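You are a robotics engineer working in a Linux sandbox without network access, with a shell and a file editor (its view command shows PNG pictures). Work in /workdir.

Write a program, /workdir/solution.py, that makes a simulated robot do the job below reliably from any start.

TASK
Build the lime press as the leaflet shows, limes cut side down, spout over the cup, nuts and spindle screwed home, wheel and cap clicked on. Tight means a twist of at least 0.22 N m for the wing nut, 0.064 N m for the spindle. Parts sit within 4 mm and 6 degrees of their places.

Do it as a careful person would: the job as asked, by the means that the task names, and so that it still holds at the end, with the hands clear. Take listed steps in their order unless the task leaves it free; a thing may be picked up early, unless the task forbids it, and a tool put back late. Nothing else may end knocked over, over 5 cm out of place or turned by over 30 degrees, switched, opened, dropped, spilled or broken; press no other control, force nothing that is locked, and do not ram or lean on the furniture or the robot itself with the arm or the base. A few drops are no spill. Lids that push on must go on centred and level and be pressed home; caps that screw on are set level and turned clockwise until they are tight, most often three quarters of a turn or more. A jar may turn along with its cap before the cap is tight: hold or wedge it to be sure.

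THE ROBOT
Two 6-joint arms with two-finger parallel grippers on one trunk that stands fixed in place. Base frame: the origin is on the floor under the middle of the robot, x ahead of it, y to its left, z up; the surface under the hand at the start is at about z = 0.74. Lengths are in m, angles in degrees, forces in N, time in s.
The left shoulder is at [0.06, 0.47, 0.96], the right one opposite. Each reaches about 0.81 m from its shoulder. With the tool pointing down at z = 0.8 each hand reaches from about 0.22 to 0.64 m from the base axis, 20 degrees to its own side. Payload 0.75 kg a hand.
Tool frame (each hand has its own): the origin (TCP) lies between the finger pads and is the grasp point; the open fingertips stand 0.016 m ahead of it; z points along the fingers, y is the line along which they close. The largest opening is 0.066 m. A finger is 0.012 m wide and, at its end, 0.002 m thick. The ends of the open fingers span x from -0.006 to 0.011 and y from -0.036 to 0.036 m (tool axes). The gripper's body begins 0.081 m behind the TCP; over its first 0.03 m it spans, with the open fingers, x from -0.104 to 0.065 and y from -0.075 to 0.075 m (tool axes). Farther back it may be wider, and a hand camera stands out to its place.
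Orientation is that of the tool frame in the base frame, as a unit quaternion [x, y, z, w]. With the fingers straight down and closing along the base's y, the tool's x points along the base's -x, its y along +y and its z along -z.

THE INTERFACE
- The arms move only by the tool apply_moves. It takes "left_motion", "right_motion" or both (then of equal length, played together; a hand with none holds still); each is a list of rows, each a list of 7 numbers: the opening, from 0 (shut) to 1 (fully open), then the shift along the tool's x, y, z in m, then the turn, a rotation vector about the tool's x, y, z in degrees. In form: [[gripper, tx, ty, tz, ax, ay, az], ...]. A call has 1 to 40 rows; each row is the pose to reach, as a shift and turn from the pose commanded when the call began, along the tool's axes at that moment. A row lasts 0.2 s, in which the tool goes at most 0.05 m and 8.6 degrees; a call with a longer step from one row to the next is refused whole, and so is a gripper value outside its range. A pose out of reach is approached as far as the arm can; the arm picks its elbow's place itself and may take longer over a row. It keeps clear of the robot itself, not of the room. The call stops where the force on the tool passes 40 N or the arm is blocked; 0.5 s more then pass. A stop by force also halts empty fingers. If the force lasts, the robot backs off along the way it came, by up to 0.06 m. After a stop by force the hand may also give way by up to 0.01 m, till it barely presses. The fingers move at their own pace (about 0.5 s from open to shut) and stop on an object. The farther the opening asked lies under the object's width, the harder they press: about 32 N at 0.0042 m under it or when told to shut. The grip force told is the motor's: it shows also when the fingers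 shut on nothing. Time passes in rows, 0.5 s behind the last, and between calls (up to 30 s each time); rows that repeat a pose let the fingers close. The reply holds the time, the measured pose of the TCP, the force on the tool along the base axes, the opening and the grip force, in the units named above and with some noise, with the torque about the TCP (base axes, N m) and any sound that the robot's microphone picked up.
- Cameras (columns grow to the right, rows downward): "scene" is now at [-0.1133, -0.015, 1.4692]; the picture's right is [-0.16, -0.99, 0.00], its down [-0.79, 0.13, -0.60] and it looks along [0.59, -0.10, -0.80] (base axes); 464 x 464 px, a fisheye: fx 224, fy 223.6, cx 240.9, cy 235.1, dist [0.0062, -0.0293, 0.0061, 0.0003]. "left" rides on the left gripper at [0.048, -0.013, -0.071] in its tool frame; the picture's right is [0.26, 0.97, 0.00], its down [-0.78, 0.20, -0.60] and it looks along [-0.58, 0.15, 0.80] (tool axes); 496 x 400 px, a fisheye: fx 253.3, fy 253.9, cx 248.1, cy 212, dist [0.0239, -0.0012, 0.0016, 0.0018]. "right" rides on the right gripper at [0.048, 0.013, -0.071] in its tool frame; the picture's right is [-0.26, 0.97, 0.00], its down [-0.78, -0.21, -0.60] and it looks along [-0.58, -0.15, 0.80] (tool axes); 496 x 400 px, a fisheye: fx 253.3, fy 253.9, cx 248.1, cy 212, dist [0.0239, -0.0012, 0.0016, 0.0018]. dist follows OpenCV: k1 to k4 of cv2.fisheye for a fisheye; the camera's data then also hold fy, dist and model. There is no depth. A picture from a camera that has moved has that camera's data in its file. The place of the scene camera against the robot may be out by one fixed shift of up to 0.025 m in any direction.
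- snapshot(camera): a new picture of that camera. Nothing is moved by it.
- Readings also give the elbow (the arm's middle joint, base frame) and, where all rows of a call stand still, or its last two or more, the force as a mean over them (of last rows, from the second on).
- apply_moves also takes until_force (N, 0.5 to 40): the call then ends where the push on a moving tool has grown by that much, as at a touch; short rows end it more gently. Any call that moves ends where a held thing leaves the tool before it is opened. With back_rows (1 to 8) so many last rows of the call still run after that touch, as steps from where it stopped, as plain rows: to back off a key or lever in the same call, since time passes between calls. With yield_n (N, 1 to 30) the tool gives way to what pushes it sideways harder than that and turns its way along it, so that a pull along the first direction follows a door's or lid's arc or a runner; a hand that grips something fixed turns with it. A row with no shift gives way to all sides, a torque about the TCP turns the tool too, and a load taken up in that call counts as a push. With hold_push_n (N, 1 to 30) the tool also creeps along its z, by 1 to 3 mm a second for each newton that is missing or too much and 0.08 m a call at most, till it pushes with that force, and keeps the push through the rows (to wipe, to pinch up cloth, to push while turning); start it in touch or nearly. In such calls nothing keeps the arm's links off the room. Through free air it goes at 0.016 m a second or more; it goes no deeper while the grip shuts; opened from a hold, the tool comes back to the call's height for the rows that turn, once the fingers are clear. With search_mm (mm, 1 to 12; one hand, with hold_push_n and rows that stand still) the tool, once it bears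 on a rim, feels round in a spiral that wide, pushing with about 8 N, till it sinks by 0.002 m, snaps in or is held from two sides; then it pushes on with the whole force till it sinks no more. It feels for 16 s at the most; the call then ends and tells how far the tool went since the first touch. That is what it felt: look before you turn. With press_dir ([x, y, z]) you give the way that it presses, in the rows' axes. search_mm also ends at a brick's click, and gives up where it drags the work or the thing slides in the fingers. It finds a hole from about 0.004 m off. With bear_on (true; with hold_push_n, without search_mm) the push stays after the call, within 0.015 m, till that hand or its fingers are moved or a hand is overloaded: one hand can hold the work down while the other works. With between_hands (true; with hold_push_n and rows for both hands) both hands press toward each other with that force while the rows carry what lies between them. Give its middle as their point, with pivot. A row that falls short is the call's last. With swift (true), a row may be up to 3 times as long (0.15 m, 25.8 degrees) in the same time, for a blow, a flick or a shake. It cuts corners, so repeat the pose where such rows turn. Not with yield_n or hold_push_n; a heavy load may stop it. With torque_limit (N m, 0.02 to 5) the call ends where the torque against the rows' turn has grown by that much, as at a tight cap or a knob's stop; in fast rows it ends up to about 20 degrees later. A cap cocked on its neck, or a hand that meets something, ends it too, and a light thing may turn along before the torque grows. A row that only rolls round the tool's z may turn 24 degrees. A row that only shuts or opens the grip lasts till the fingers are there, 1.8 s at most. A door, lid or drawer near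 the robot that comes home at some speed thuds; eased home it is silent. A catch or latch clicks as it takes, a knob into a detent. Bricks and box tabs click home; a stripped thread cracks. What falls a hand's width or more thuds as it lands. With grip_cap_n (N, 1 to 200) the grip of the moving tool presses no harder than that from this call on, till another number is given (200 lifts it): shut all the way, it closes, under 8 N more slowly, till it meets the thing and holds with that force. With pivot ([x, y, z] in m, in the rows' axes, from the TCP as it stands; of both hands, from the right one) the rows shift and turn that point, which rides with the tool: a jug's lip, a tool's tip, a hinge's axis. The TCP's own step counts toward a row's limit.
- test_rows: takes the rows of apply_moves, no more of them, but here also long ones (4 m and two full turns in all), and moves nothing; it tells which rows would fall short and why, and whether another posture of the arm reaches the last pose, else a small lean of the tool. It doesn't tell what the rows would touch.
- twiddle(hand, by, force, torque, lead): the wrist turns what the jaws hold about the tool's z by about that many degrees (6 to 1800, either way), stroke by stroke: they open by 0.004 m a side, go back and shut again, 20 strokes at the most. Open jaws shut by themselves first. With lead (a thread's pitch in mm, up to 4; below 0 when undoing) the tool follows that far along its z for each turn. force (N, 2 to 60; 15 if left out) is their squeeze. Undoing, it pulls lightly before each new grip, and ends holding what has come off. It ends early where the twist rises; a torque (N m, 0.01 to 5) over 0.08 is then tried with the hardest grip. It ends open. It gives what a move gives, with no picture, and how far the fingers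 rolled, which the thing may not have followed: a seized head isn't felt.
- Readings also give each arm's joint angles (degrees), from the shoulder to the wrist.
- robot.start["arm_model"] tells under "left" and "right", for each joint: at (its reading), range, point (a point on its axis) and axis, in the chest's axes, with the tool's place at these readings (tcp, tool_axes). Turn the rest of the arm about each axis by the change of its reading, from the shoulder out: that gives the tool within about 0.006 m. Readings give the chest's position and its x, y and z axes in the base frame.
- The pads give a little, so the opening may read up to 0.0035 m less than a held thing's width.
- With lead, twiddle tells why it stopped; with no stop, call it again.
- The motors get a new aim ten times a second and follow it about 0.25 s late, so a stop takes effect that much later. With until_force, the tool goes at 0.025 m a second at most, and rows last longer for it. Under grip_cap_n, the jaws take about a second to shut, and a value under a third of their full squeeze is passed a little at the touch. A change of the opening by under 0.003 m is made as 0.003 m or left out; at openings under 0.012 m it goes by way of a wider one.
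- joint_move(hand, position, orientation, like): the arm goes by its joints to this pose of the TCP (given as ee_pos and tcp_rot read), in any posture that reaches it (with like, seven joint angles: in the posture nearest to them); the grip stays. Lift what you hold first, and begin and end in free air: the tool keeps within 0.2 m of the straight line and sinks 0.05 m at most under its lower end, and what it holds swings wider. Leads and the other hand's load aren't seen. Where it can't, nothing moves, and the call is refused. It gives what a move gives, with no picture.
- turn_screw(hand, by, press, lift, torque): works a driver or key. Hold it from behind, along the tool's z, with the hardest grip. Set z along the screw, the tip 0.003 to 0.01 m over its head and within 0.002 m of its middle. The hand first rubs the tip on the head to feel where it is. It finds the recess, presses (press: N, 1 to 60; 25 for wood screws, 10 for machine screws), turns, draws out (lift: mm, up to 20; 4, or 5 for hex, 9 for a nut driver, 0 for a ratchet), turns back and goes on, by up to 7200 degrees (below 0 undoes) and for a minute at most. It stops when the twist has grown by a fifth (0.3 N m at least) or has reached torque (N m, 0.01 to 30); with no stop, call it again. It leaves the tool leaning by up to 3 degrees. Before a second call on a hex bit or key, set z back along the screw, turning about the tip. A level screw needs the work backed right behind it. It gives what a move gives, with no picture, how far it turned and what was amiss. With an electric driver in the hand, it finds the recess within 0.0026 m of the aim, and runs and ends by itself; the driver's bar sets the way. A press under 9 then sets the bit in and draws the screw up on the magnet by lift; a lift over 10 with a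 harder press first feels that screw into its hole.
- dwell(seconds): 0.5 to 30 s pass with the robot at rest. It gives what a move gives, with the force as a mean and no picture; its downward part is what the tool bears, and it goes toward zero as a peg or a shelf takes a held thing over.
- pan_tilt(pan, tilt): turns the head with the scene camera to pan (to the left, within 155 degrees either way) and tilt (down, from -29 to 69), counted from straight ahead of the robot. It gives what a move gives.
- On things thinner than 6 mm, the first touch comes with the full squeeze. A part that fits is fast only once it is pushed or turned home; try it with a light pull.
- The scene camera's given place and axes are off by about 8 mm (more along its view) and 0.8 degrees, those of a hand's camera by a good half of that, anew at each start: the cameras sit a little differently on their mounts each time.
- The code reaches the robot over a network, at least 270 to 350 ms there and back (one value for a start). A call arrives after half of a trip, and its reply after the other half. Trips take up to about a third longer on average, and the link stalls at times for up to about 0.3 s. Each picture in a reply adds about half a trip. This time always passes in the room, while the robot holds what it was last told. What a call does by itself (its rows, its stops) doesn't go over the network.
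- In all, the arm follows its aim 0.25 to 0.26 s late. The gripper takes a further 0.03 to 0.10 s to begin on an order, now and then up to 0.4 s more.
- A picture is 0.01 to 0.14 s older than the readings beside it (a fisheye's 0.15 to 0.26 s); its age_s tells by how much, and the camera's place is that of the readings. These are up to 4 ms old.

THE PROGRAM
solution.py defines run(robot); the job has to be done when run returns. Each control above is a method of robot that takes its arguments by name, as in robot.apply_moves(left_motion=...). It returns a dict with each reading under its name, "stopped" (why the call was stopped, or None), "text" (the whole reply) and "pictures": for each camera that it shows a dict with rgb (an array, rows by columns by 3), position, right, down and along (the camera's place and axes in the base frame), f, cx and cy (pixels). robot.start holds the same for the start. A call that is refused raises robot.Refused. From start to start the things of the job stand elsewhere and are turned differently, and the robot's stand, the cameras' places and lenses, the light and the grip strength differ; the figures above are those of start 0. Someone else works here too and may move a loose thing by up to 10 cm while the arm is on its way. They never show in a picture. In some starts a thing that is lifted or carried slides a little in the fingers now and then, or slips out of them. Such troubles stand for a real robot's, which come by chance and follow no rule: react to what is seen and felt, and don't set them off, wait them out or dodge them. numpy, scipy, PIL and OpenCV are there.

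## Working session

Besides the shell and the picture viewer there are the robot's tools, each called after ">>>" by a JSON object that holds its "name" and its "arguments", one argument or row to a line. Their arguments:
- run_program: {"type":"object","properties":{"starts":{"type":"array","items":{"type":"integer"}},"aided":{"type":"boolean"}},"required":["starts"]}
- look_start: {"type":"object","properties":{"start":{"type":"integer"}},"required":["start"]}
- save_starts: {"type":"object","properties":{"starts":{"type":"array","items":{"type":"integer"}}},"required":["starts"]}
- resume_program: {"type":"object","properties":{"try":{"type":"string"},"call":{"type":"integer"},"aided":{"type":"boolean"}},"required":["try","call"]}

Start 0 reads:
clock: 0.0
left_ee_pos: [0.3371, 0.106, 1.0489]
left_tcp_rot: [0.002, 1.0, 0.007, -0.004]
left_contact_force: [0.2, 0.4, 0.3]
left_moment: [-0.02, 0.0, 0.0]
left_opening: 0.066
left_grip_force: 0.0
left_joint angles: [52.8, 20.8, 0.0, 63.6, 0.0, 96.6, 52.5]
left_elbow: [0.1581, 0.3411, 1.219]
right_ee_pos: [0.3477, -0.2313, 1.0492]
right_tcp_rot: [-0.001, 1.0, -0.004, -0.005]
right_contact_force: [-0.6, -0.6, -0.5]
right_moment: [0.03, 0.02, 0.02]
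right_opening: 0.066
right_grip_force: 0.0
right_joint angles: [39.7, 3.3, 0.0, 88.1, 0.0, 89.4, 39.6]
right_elbow: [0.1189, -0.4208, 1.2563]
chest position: [0.0, 0.0001, 0.9601]
chest axes: [[1.0, -0.0002, 0.0], [0.0002, 1.0, 0.0], [0.0, 0.0, 1.0]]
head pan, tilt: [-9.2, 53.4]
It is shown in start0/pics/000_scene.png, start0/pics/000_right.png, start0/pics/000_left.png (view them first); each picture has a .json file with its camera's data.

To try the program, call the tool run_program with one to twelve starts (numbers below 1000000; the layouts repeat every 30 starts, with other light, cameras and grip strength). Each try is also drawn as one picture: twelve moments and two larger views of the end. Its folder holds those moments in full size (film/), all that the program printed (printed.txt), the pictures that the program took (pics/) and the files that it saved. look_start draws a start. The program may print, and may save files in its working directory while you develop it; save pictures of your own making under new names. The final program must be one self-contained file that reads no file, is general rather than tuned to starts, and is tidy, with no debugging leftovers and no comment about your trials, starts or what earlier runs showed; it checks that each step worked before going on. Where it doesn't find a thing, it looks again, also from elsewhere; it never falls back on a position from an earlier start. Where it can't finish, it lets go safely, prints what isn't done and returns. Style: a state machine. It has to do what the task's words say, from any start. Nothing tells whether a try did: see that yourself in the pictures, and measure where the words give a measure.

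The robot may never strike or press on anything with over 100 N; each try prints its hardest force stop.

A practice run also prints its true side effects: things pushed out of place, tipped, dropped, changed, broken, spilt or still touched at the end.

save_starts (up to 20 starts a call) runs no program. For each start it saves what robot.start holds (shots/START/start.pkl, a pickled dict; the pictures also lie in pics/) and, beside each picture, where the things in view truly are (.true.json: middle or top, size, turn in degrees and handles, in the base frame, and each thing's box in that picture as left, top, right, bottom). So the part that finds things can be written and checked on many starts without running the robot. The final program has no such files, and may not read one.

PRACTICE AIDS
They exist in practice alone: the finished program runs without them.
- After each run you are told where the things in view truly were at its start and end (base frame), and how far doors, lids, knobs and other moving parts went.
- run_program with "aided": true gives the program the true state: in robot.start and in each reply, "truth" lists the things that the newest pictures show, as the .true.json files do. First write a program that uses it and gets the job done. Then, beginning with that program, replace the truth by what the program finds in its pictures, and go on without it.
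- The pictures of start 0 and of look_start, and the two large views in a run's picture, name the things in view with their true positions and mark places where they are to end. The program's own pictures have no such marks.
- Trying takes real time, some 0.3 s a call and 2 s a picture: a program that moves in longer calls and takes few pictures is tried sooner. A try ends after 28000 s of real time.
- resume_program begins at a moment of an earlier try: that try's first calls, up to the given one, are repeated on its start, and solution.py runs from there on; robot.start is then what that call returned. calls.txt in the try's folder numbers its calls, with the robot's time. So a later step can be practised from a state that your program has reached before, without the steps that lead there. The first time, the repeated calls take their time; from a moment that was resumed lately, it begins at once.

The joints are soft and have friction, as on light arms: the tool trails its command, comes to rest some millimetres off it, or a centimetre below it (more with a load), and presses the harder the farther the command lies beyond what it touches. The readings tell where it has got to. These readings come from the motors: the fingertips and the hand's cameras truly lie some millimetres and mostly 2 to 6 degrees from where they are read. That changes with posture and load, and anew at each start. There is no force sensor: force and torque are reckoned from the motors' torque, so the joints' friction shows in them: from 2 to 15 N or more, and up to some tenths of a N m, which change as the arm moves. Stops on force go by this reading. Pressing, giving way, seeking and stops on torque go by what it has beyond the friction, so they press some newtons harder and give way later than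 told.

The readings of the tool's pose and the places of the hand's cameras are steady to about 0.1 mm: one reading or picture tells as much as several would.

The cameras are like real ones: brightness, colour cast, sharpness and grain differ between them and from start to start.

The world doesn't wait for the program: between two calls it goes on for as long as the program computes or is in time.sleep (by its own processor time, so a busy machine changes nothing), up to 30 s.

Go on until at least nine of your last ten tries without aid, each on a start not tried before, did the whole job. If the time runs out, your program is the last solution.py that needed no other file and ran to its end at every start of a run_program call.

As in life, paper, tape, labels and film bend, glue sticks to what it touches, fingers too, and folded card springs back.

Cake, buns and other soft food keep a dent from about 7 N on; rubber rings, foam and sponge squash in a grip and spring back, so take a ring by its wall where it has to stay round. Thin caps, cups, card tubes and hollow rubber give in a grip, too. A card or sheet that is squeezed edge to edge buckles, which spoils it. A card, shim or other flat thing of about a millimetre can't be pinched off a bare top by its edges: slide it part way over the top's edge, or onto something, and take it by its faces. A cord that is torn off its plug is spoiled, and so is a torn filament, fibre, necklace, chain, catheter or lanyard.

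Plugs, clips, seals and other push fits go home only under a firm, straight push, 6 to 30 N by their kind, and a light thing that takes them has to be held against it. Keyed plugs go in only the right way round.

```bash
cd /workdir; ls -laR . | head -60; nproc; free -g; python3 -c "import numpy, scipy, cv2, PIL; print(numpy.__version__, scipy.__version__, cv2.__version__, PIL.__version__)"; python3 --version
```

```text
.:
total 16
drwxr-xr-x  4 agent agent 4096 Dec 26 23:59 .
drwxr-xr-x 22 root  root  4096 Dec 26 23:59 ..
drwxr-xr-x  2 agent agent 4096 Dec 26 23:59 pics
drwxr-xr-x  3 agent agent 4096 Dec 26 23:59 start0

./pics:
total 8
drwxr-xr-x 2 agent agent 4096 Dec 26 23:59 .
drwxr-xr-x 4 agent agent 4096 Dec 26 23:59 ..

./start0:
total 12
drwxr-xr-x 3 agent agent 4096 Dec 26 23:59 .
drwxr-xr-x 4 agent agent 4096 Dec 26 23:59 ..
drwxr-xr-x 2 agent agent 4096 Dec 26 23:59 pics

./start0/pics:
total 984
drwxr-xr-x 2 agent agent   4096 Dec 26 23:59 .
drwxr-xr-x 3 agent agent   4096 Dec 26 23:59 ..
-rw-r--r-- 1 agent agent    273 Jan  1  1970 000_left.json
-rw-r--r-- 1 agent agent 329740 Jan  1  1970 000_left.png
-rw-r--r-- 1 agent agent    277 Jan  1  1970 000_right.json
-rw-r--r-- 1 agent agent 326042 Jan  1  1970 000_right.png
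-rw-r--r-- 1 agent agent    276 Jan  1  1970 000_scene.json
-rw-r--r-- 1 agent agent 325946 Jan  1  1970 000_scene.png
2
               total        used        free      shared  buff/cache   available
Mem:               3           0           3           0           0           3
Swap:              0           0           0
2.3.5 1.16.1 4.12.0 12.3.0
Python 3.13.15
```

View /workdir/start0/pics/000_scene.png

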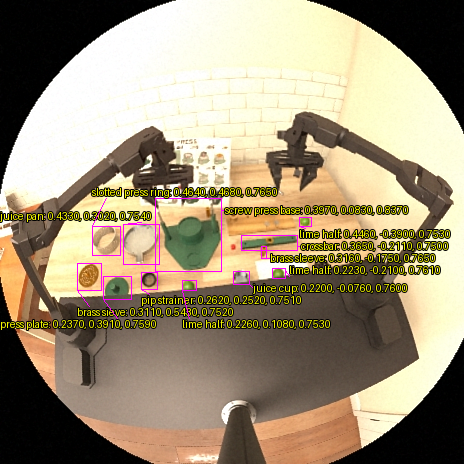

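View /workdir/start0/pics/000_right.png

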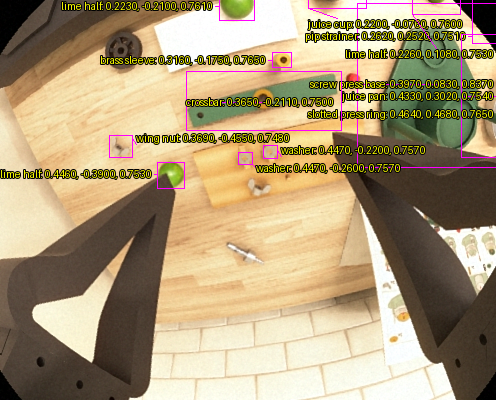

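View /workdir/start0/pics/000_left.png

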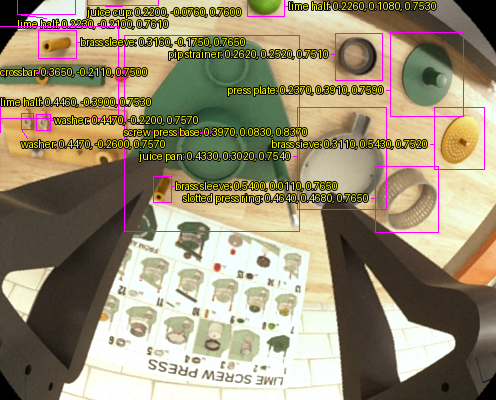

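>>> {"name": "save_starts", "arguments": {
  "starts": [0,1,2,3,4,5,6,7,8,9,10,11,12,13,14,15,16,17,18,19]
}}

```text
shots/0: start.pkl, pics/000_scene.true.json, pics/000_right.true.json, pics/000_left.true.json
shots/1: start.pkl, pics/000_scene.true.json, pics/000_right.true.json, pics/000_left.true.json
shots/2: start.pkl, pics/000_scene.true.json, pics/000_right.true.json, pics/000_left.true.json
shots/3: start.pkl, pics/000_scene.true.json, pics/000_right.true.json, pics/000_left.true.json
shots/4: start.pkl, pics/000_scene.true.json, pics/000_right.true.json, pics/000_left.true.json
shots/5: start.pkl, pics/000_scene.true.json, pics/000_right.true.json, pics/000_left.true.json
shots/6: start.pkl, pics/000_scene.true.json, pics/000_right.true.json, pics/000_left.true.json
shots/7: start.pkl, pics/000_scene.true.json, pics/000_right.true.json, pics/000_left.true.json
shots/8: start.pkl, pics/000_scene.true.json, pics/000_right.true.json, pics/000_left.true.json
shots/9: start.pkl, pics/000_scene.true.json, pics/000_right.true.json, pics/000_left.true.json
shots/10: start.pkl, pics/000_scene.true.json, pics/000_right.true.json, pics/000_left.true.json
shots/11: start.pkl, pics/000_scene.true.json, pics/000_right.true.json, pics/000_left.true.json
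shots/12: start.pkl, pics/000_scene.true.json, pics/000_right.true.json, pics/000_left.true.json
shots/13: start.pkl, pics/000_scene.true.json, pics/000_right.true.json, pics/000_left.true.json
shots/14: start.pkl, pics/000_scene.true.json, pics/000_right.true.json, pics/000_left.true.json
shots/15: start.pkl, pics/000_scene.true.json, pics/000_right.true.json, pics/000_left.true.json
shots/16: start.pkl, pics/000_scene.true.json, pics/000_right.true.json, pics/000_left.true.json
shots/17: start.pkl, pics/000_scene.true.json, pics/000_right.true.json, pics/000_left.true.json
shots/18: start.pkl, pics/000_scene.true.json, pics/000_right.true.json, pics/000_left.true.json
shots/19: start.pkl, pics/000_scene.true.json, pics/000_right.true.json, pics/000_left.true.json
```

```bash
cd /workdir; cat start0/pics/*.json; ls -R shots | head -40
```

```text
{"position": [0.2895, 0.0929, 1.1198], "right": [-0.251, 0.9679, 0.0163], "down": [0.7822, 0.1929, 0.5925], "along": [0.5703, 0.1614, -0.8054], "f": 253.3, "cx": 248.1, "cy": 212.0, "fy": 253.9, "dist": [0.0239, -0.0012, 0.0016, 0.0018], "model": "fisheye", "age_s": 0.162}{"position": [0.2991, -0.2173, 1.1202], "right": [0.2561, 0.9666, -0.0107], "down": [0.7813, -0.2004, 0.5911], "along": [0.5692, -0.1598, -0.8066], "f": 253.3, "cx": 248.1, "cy": 212.0, "fy": 253.9, "dist": [0.0239, -0.0012, 0.0016, 0.0018], "model": "fisheye", "age_s": 0.221}{"position": [-0.1133, -0.015, 1.4692], "right": [-0.1593, -0.9872, 0.0], "down": [-0.7922, 0.1279, -0.5967], "along": [0.5891, -0.0951, -0.8024], "f": 224.0, "cx": 240.9, "cy": 235.1, "fy": 223.6, "dist": [0.0062, -0.0293, 0.0061, 0.0003], "model": "fisheye", "age_s": 0.185}shots:
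0
1
10
11
12
13
14
15
16
17
18
19
2
3
4
5
6
7
8
9

shots/0:
pics
start.pkl

shots/0/pics:
000_left.json
000_left.png
000_left.true.json
000_right.json
000_right.png
000_right.true.json
000_scene.json
000_scene.png
000_scene.true.json

shots/1:
pics
start.pkl
```

```bash
cd /workdir; for c in scene left right; do python3 -c "
import json
d=json.load(open('shots/0/pics/000_$c.true.json'))
print(type(d))
if isinstance(d,dict):
    for k,v in d.items(): print(k,v)
else:
    for v in d: print(v)
"; done; python3 -c "
import pickle
d=pickle.load(open('shots/0/start.pkl','rb'))
for k,v in d.items():
    if k=='pictures':
        for c,p in v.items(): print(c,{a:(b if a!='rgb' else b.shape) for a,b in p.items()})
    else: print(k,repr(v))
"
```

```text
<class 'dict'>
time_s 0.0
things [{'name': 'screw press base', 'centre': [0.397, 0.083, 0.837], 'size': [0.226, 0.216, 0.195], 'yaw': -88.0, 'tilt': 0, 'foot_top_z': [0.74, 0.935], 'box': [155, 198, 221, 271]}, {'name': 'juice cup', 'centre': [0.22, -0.076, 0.76], 'size': [0.052, 0.051, 0.04], 'yaw': 32.0, 'tilt': 0, 'foot_top_z': [0.74, 0.78], 'box': [233, 271, 249, 284]}, {'name': 'pip strainer', 'centre': [0.262, 0.252, 0.751], 'size': [0.056, 0.053, 0.023], 'yaw': -103.0, 'tilt': 0, 'foot_top_z': [0.74, 0.763], 'box': [141, 272, 157, 289]}, {'name': 'juice pan', 'centre': [0.433, 0.302, 0.754], 'size': [0.152, 0.179, 0.028], 'yaw': -85.0, 'tilt': 0, 'foot_top_z': [0.74, 0.768], 'box': [123, 224, 159, 264]}, {'name': 'slotted press ring', 'centre': [0.464, 0.468, 0.765], 'size': [0.119, 0.117, 0.05], 'yaw': 86.0, 'tilt': 0, 'foot_top_z': [0.74, 0.79], 'box': [92, 226, 120, 255]}, {'name': 'brass sieve', 'centre': [0.311, 0.543, 0.752], 'size': [0.107, 0.107, 0.024], 'yaw': -69.0, 'tilt': 0, 'foot_top_z': [0.74, 0.764], 'box':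 [77, 263, 101, 290]}, {'name': 'lime half', 'centre': [0.226, 0.108, 0.753], 'size': [0.046, 0.046, 0.026], 'yaw': 24.0, 'tilt': 0, 'foot_top_z': [0.74, 0.766], 'box': [182, 280, 196, 290]}, {'name': 'lime half', 'centre': [0.223, -0.21, 0.761], 'size': [0.046, 0.046, 0.026], 'yaw': 65.0, 'tilt': 0, 'foot_top_z': [0.748, 0.774], 'box': [272, 268, 285, 278]}, {'name': 'lime half', 'centre': [0.446, -0.39, 0.753], 'size': [0.046, 0.046, 0.026], 'yaw': 23.0, 'tilt': 0, 'foot_top_z': [0.74, 0.766], 'box': [299, 217, 311, 226]}, {'name': 'press plate', 'centre': [0.237, 0.391, 0.759], 'size': [0.108, 0.108, 0.039], 'yaw': -97.0, 'tilt': 0, 'foot_top_z': [0.74, 0.779], 'box': [103, 276, 131, 299]}, {'name': 'crossbar', 'centre': [0.365, -0.211, 0.75], 'size': [0.22, 0.03, 0.02], 'yaw': -90.0, 'tilt': 0, 'foot_top_z': [0.74, 0.76], 'box': [241, 235, 297, 250]}, {'name': 'brass sleeve', 'centre': [0.54, 0.011, 0.765], 'size': [0.018, 0.018, 0.05], 'yaw': 100.0, 'tilt': 0, 'foot_top_z': [0.74, 0.79]}, {'name': 'washer', 'centre': [0.447, -0.22, 0.757], 'size': [0.021, 0.021, 0.003], 'yaw': -90.0, 'tilt': 0, 'foot_top_z': [0.756, 0.759]}, {'name': 'brass sleeve', 'centre': [0.316, -0.175, 0.765], 'size': [0.018, 0.018, 0.05], 'yaw': 30.0, 'tilt': 0, 'foot_top_z': [0.74, 0.79], 'box': [261, 246, 266, 258]}, {'name': 'washer', 'centre': [0.447, -0.26, 0.757], 'size': [0.021, 0.021, 0.003], 'yaw': -90.0, 'tilt': 0, 'foot_top_z': [0.756, 0.759]}, {'name': 'wing nut', 'centre': [0.369, -0.455, 0.748], 'size': [0.04, 0.017, 0.023], 'yaw': -150.0, 'tilt': 90, 'foot_top_z': [0.74, 0.757]}]
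<class 'dict'>
time_s 0.0
things [{'name': 'screw press base', 'centre': [0.397, 0.083, 0.837], 'size': [0.226, 0.216, 0.195], 'yaw': -88.0, 'tilt': 0, 'foot_top_z': [0.74, 0.935], 'box': [124, 35, 299, 231]}, {'name': 'juice cup', 'centre': [0.22, -0.076, 0.76], 'size': [0.052, 0.051, 0.04], 'yaw': 32.0, 'tilt': 0, 'foot_top_z': [0.74, 0.78], 'box': [87, -55, 158, 5]}, {'name': 'pip strainer', 'centre': [0.262, 0.252, 0.751], 'size': [0.056, 0.053, 0.023], 'yaw': -103.0, 'tilt': 0, 'foot_top_z': [0.74, 0.763], 'box': [335, 33, 382, 80]}, {'name': 'juice pan', 'centre': [0.433, 0.302, 0.754], 'size': [0.152, 0.179, 0.028], 'yaw': -85.0, 'tilt': 0, 'foot_top_z': [0.74, 0.768], 'box': [297, 107, 386, 209]}, {'name': 'slotted press ring', 'centre': [0.464, 0.468, 0.765], 'size': [0.119, 0.117, 0.05], 'yaw': 86.0, 'tilt': 0, 'foot_top_z': [0.74, 0.79], 'box': [375, 166, 438, 232]}, {'name': 'brass sieve', 'centre': [0.311, 0.543, 0.752], 'size': [0.107, 0.107, 0.024], 'yaw': -69.0, 'tilt': 0, 'foot_top_z': [0.74, 0.764], 'box': [434, 107, 484, 169]}, {'name': 'lime half', 'centre': [0.226, 0.108, 0.753], 'size': [0.046, 0.046, 0.026], 'yaw': 24.0, 'tilt': 0, 'foot_top_z': [0.74, 0.766], 'box': [247, -18, 284, 16]}, {'name': 'lime half', 'centre': [0.223, -0.21, 0.761], 'size': [0.046, 0.046, 0.026], 'yaw': 65.0, 'tilt': 0, 'foot_top_z': [0.748, 0.774], 'box': [17, -43, 75, 14]}, {'name': 'lime half', 'centre': [0.446, -0.39, 0.753], 'size': [0.046, 0.046, 0.026], 'yaw': 23.0, 'tilt': 0, 'foot_top_z': [0.74, 0.766], 'box': [-26, 99, 0, 132]}, {'name': 'press plate', 'centre': [0.237, 0.391, 0.759], 'size': [0.108, 0.108, 0.039], 'yaw': -97.0, 'tilt': 0, 'foot_top_z': [0.74, 0.779], 'box': [390, 32, 463, 116]}, {'name': 'crossbar', 'centre': [0.365, -0.211, 0.75], 'size': [0.22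, 0.03, 0.02], 'yaw': -90.0, 'tilt': 0, 'foot_top_z': [0.74, 0.76], 'box': [-15, 26, 118, 118]}, {'name': 'brass sleeve', 'centre': [0.54, 0.011, 0.765], 'size': [0.018, 0.018, 0.05], 'yaw': 100.0, 'tilt': 0, 'foot_top_z': [0.74, 0.79], 'box': [153, 176, 171, 202]}, {'name': 'washer', 'centre': [0.447, -0.22, 0.757], 'size': [0.021, 0.021, 0.003], 'yaw': -90.0, 'tilt': 0, 'foot_top_z': [0.756, 0.759], 'box': [36, 114, 50, 130]}, {'name': 'brass sleeve', 'centre': [0.316, -0.175, 0.765], 'size': [0.018, 0.018, 0.05], 'yaw': 30.0, 'tilt': 0, 'foot_top_z': [0.74, 0.79], 'box': [38, 30, 76, 58]}, {'name': 'washer', 'centre': [0.447, -0.26, 0.757], 'size': [0.021, 0.021, 0.003], 'yaw': -90.0, 'tilt': 0, 'foot_top_z': [0.756, 0.759], 'box': [21, 113, 33, 129]}, {'name': 'wing nut', 'centre': [0.369, -0.455, 0.748], 'size': [0.04, 0.017, 0.023], 'yaw': -150.0, 'tilt': 90, 'foot_top_z': [0.74, 0.757]}]
<class 'dict'>
time_s 0.0
things [{'name': 'screw press base', 'centre': [0.397, 0.083, 0.837], 'size': [0.226, 0.216, 0.195], 'yaw': -88.0, 'tilt': 0, 'foot_top_z': [0.74, 0.935], 'box': [357, 3, 544, 167]}, {'name': 'juice cup', 'centre': [0.22, -0.076, 0.76], 'size': [0.052, 0.051, 0.04], 'yaw': 32.0, 'tilt': 0, 'foot_top_z': [0.74, 0.78], 'box': [308, -43, 366, 8]}, {'name': 'pip strainer', 'centre': [0.262, 0.252, 0.751], 'size': [0.056, 0.053, 0.023], 'yaw': -103.0, 'tilt': 0, 'foot_top_z': [0.74, 0.763], 'box': [472, -13, 515, 43]}, {'name': 'juice pan', 'centre': [0.433, 0.302, 0.754], 'size': [0.152, 0.179, 0.028], 'yaw': -85.0, 'tilt': 0, 'foot_top_z': [0.74, 0.768], 'box': [461, 34, 543, 157]}, {'name': 'slotted press ring', 'centre': [0.464, 0.468, 0.765], 'size': [0.119, 0.117, 0.05], 'yaw': 86.0, 'tilt': 0, 'foot_top_z': [0.74, 0.79], 'box': [521, 94, 540, 137]}, {'name':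 'brass sieve', 'centre': [0.311, 0.543, 0.752], 'size': [0.107, 0.107, 0.024], 'yaw': -69.0, 'tilt': 0, 'foot_top_z': [0.74, 0.764]}, {'name': 'lime half', 'centre': [0.226, 0.108, 0.753], 'size': [0.046, 0.046, 0.026], 'yaw': 24.0, 'tilt': 0, 'foot_top_z': [0.74, 0.766], 'box': [412, -32, 460, 14]}, {'name': 'lime half', 'centre': [0.223, -0.21, 0.761], 'size': [0.046, 0.046, 0.026], 'yaw': 65.0, 'tilt': 0, 'foot_top_z': [0.748, 0.774], 'box': [219, -13, 254, 20]}, {'name': 'lime half', 'centre': [0.446, -0.39, 0.753], 'size': [0.046, 0.046, 0.026], 'yaw': 23.0, 'tilt': 0, 'foot_top_z': [0.74, 0.766], 'box': [157, 162, 184, 188]}, {'name': 'press plate', 'centre': [0.237, 0.391, 0.759], 'size': [0.108, 0.108, 0.039], 'yaw': -97.0, 'tilt': 0, 'foot_top_z': [0.74, 0.779]}, {'name': 'crossbar', 'centre': [0.365, -0.211, 0.75], 'size': [0.22, 0.03, 0.02], 'yaw': -90.0, 'tilt': 0, 'foot_top_z': [0.74, 0.76], 'box': [186, 71, 341, 130]}, {'name': 'brass sleeve', 'centre': [0.54, 0.011, 0.765], 'size': [0.018, 0.018, 0.05], 'yaw': 100.0, 'tilt': 0, 'foot_top_z': [0.74, 0.79]}, {'name': 'washer', 'centre': [0.447, -0.22, 0.757], 'size': [0.021, 0.021, 0.003], 'yaw': -90.0, 'tilt': 0, 'foot_top_z': [0.756, 0.759], 'box': [263, 145, 277, 158]}, {'name': 'brass sleeve', 'centre': [0.316, -0.175, 0.765], 'size': [0.018, 0.018, 0.05], 'yaw': 30.0, 'tilt': 0, 'foot_top_z': [0.74, 0.79], 'box': [272, 52, 291, 67]}, {'name': 'washer', 'centre': [0.447, -0.26, 0.757], 'size': [0.021, 0.021, 0.003], 'yaw': -90.0, 'tilt': 0, 'foot_top_z': [0.756, 0.759], 'box': [238, 152, 252, 164]}, {'name': 'wing nut', 'centre': [0.369, -0.455, 0.748], 'size': [0.04, 0.017, 0.023], 'yaw': -150.0, 'tilt': 90, 'foot_top_z': [0.74, 0.757], 'box': [109, 135, 132, 157]}]
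stopped None
text 'clock: 0.0\nleft_ee_pos: [0.3371, 0.106, 1.0489]\nleft_tcp_rot: [0.002, 1.0, 0.007, -0.004]\nleft_contact_force: [0.2, 0.4, 0.3]\nleft_moment: [-0.02, 0.0, 0.0]\nleft_opening: 0.066\nleft_grip_force: 0.0\nleft_joint angles: [52.8, 20.8, 0.0, 63.6, 0.0, 96.6, 52.5]\nleft_elbow: [0.1581, 0.3411, 1.219]\nright_ee_pos: [0.3477, -0.2313, 1.0492]\nright_tcp_rot: [-0.001, 1.0, -0.004, -0.005]\nright_contact_force: [-0.6, -0.6, -0.5]\nright_moment: [0.03, 0.02, 0.02]\nright_opening: 0.066\nright_grip_force: 0.0\nright_joint angles: [39.7, 3.3, 0.0, 88.1, 0.0, 89.4, 39.6]\nright_elbow: [0.1189, -0.4208, 1.2563]\nchest position: [0.0, 0.0001, 0.9601]\nchest axes: [[1.0, -0.0002, 0.0], [0.0002, 1.0, 0.0], [0.0, 0.0, 1.0]]\nhead pan, tilt: [-9.2, 53.4]'
clock 0.0
left_ee_pos [0.3371, 0.106, 1.0489]
left_tcp_rot [0.002, 1.0, 0.007, -0.004]
left_contact_force [0.2, 0.4, 0.3]
left_moment [-0.02, 0.0, 0.0]
left_opening 0.066
left_grip_force 0.0
left_joint angles [52.8, 20.8, 0.0, 63.6, 0.0, 96.6, 52.5]
left_elbow [0.1581, 0.3411, 1.219]
right_ee_pos [0.3477, -0.2313, 1.0492]
right_tcp_rot [-0.001, 1.0, -0.004, -0.005]
right_contact_force [-0.6, -0.6, -0.5]
right_moment [0.03, 0.02, 0.02]
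right_opening 0.066
right_grip_force 0.0
right_joint angles [39.7, 3.3, 0.0, 88.1, 0.0, 89.4, 39.6]
right_elbow [0.1189, -0.4208, 1.2563]
chest position [0.0, 0.0001, 0.9601]
chest axes [[1.0, -0.0002, 0.0], [0.0002, 1.0, 0.0], [0.0, 0.0, 1.0]]
head pan, tilt [-9.2, 53.4]
scene {'position': array([-0.1133, -0.015 ,  1.4692]), 'right': array([-0.1593, -0.9872,  0.    ]), 'down': array([-0.7922,  0.1279, -0.5967]), 'along': array([ 0.5891, -0.0951, -0.8024]), 'f': 224.0, 'cx': 240.9, 'cy': 235.1, 'fy': 223.6, 'dist': array([ 0.0062, -0.0293,  0.0061,  0.0003]), 'model': 'fisheye', 'age_s': 0.185, 'rgb': (464, 464, 3)}
right {'position': array([ 0.2991, -0.2173,  1.1202]), 'right': array([ 0.2561,  0.9666, -0.0107]), 'down': array([ 0.7813, -0.2004,  0.5911]), 'along': array([ 0.5692, -0.1598, -0.8066]), 'f': 253.3, 'cx': 248.1, 'cy': 212.0, 'fy': 253.9, 'dist': array([ 0.0239, -0.0012,  0.0016,  0.0018]), 'model': 'fisheye', 'age_s': 0.221, 'rgb': (400, 496, 3)}
left {'position': array([0.2895, 0.0929, 1.1198]), 'right': array([-0.251 ,  0.9679,  0.0163]), 'down': array([0.7822, 0.1929, 0.5925]), 'along': array([ 0.5703,  0.1614, -0.8054]), 'f': 253.3, 'cx': 248.1, 'cy': 212.0, 'fy': 253.9, 'dist': array([ 0.0239, -0.0012,  0.0016,  0.0018]), 'model': 'fisheye', 'age_s': 0.162, 'rgb': (400, 496, 3)}
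arm_model {'left': {'at': [52.76, 20.81, 0.0, 63.57, -0.04, 96.64, 52.5], 'range': [[-175.0, 175.0], [-104.0, 70.0], [0.0, 0.0], [2.0, 178.0], [-175.0, 175.0], [-105.0, 126.0], [-175.0, 175.0]], 'point': [[0.06, 0.47, -0.0481], [0.06, 0.47, 0.0], [0.06, 0.47, 0.0], [0.1582, 0.3408, 0.2593], [0.2786, 0.1824, 0.2788], [0.3388, 0.1031, 0.2886], [0.3378, 0.1047, 0.1839]], 'axis': [[0.0, 0.0, -1.0], [0.7962, 0.6051, 0.0], [0.0, 0.0, 0.0], [0.7962, 0.6051, 0.0], [-0.6022, 0.7923, -0.0979], [0.7961, 0.6051, 0.0007], [0.0103, -0.0147, 0.9998]], 'slides': [False, False, False, False, False, False, False], 'tcp': [0.3369, 0.106, 0.0889], 'tool_axes': [[-0.9999, 0.0037, 0.0096], [0.0038, 0.9999, 0.0146], [-0.0095, 0.0147, -0.9998]]}, 'right': {'at': [39.69, 3.3, 0.0, 88.07, 0.01, 89.41, 39.56], 'range': [[-175.0, 175.0], [-104.0, 70.0], [0.0, 0.0], [2.0, 178.0], [-175.0, 175.0], [-105.0, 126.0], [-175.0, 175.0]], 'point': [[0.06, -0.47, -0.048], [0.06, -0.47, 0.0], [0.06, -0.47, 0.0], [0.119, -0.421, 0.2961], [0.2729, -0.2933, 0.2913], [0.3498, -0.2295, 0.2889], [0.3487, -0.2304, 0.1841]], 'axis': [[0.0, 0.0, 1.0], [-0.6386, 0.7695, 0.0], [0.0, 0.0, 0.0], [-0.6386, 0.7695, 0.0], [0.7693, 0.6385, -0.024], [-0.6386, 0.7695, 0.0002], [-0.0106, -0.0086, -0.9999]], 'slides': [False, False, False, False, False, False, False], 'tcp': [0.3478, -0.2312, 0.0892], 'tool_axes': [[-1.0, -0.0014, 0.0098], [-0.0014, 1.0, -0.0086], [-0.0098, -0.0086, -0.9999]]}}
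```

>>> {"name": "save_starts", "arguments": {
  "starts": [20,21,22,23,24,25,26,27,28,29]
}}

```text
shots/20: start.pkl, pics/000_scene.true.json, pics/000_right.true.json, pics/000_left.true.json
shots/21: start.pkl, pics/000_scene.true.json, pics/000_right.true.json, pics/000_left.true.json
shots/22: start.pkl, pics/000_scene.true.json, pics/000_right.true.json, pics/000_left.true.json
shots/23: start.pkl, pics/000_scene.true.json, pics/000_right.true.json, pics/000_left.true.json
shots/24: start.pkl, pics/000_scene.true.json, pics/000_right.true.json, pics/000_left.true.json
shots/25: start.pkl, pics/000_scene.true.json, pics/000_right.true.json, pics/000_left.true.json
shots/26: start.pkl, pics/000_scene.true.json, pics/000_right.true.json, pics/000_left.true.json
shots/27: start.pkl, pics/000_scene.true.json, pics/000_right.true.json, pics/000_left.true.json
shots/28: start.pkl, pics/000_scene.true.json, pics/000_right.true.json, pics/000_left.true.json
shots/29: start.pkl, pics/000_scene.true.json, pics/000_right.true.json, pics/000_left.true.json
```

>>> {"name": "look_start", "arguments": {
  "start": 0
}}

```text
clock: 0.0
left_ee_pos: [0.3371, 0.106, 1.0489]
left_tcp_rot: [0.002, 1.0, 0.007, -0.004]
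left_contact_force: [0.2, 0.4, 0.3]
left_moment: [-0.02, 0.0, 0.0]
left_opening: 0.066
left_grip_force: 0.0
left_joint angles: [52.8, 20.8, 0.0, 63.6, 0.0, 96.6, 52.5]
left_elbow: [0.1581, 0.3411, 1.219]
right_ee_pos: [0.3477, -0.2313, 1.0492]
right_tcp_rot: [-0.001, 1.0, -0.004, -0.005]
right_contact_force: [-0.6, -0.6, -0.5]
right_moment: [0.03, 0.02, 0.02]
right_opening: 0.066
right_grip_force: 0.0
right_joint angles: [39.7, 3.3, 0.0, 88.1, 0.0, 89.4, 39.6]
right_elbow: [0.1189, -0.4208, 1.2563]
chest position: [0.0, 0.0001, 0.9601]
chest axes: [[1.0, -0.0002, 0.0], [0.0002, 1.0, 0.0], [0.0, 0.0, 1.0]]
head pan, tilt: [-9.2, 53.4]
pictures: runs/003_start0/pics/000_scene.png, runs/003_start0/pics/000_right.png, runs/003_start0/pics/000_left.png
```

```bash
cd /workdir; mkdir -p tmp; cat > up.py <<'E'
import sys
from PIL import Image
def up(p,out,s=3,box=None,rot=0):
    im=Image.open(p).convert('RGB')
    if box: im=im.crop(box)
    if rot: im=im.rotate(rot,expand=True)
    im=im.resize((int(im.width*s),int(im.height*s)),Image.LANCZOS); im.save(out)
if __name__=='__main__':
    a=sys.argv
    up(a[1],a[2],float(a[3]) if len(a)>3 else 3, tuple(map(int,a[4].split(','))) if len(a)>4 and a[4]!='-' else None, int(a[5]) if len(a)>5 else 0)
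E
python3 up.py shots/0/pics/000_left.png tmp/a.png 3 - 180; python3 up.py shots/0/pics/000_right.png tmp/b.png 3 - 180;python3 up.py shots/0/pics/000_scene.png tmp/c.png 4 50,110,400,330
```

```text
(no output)
```

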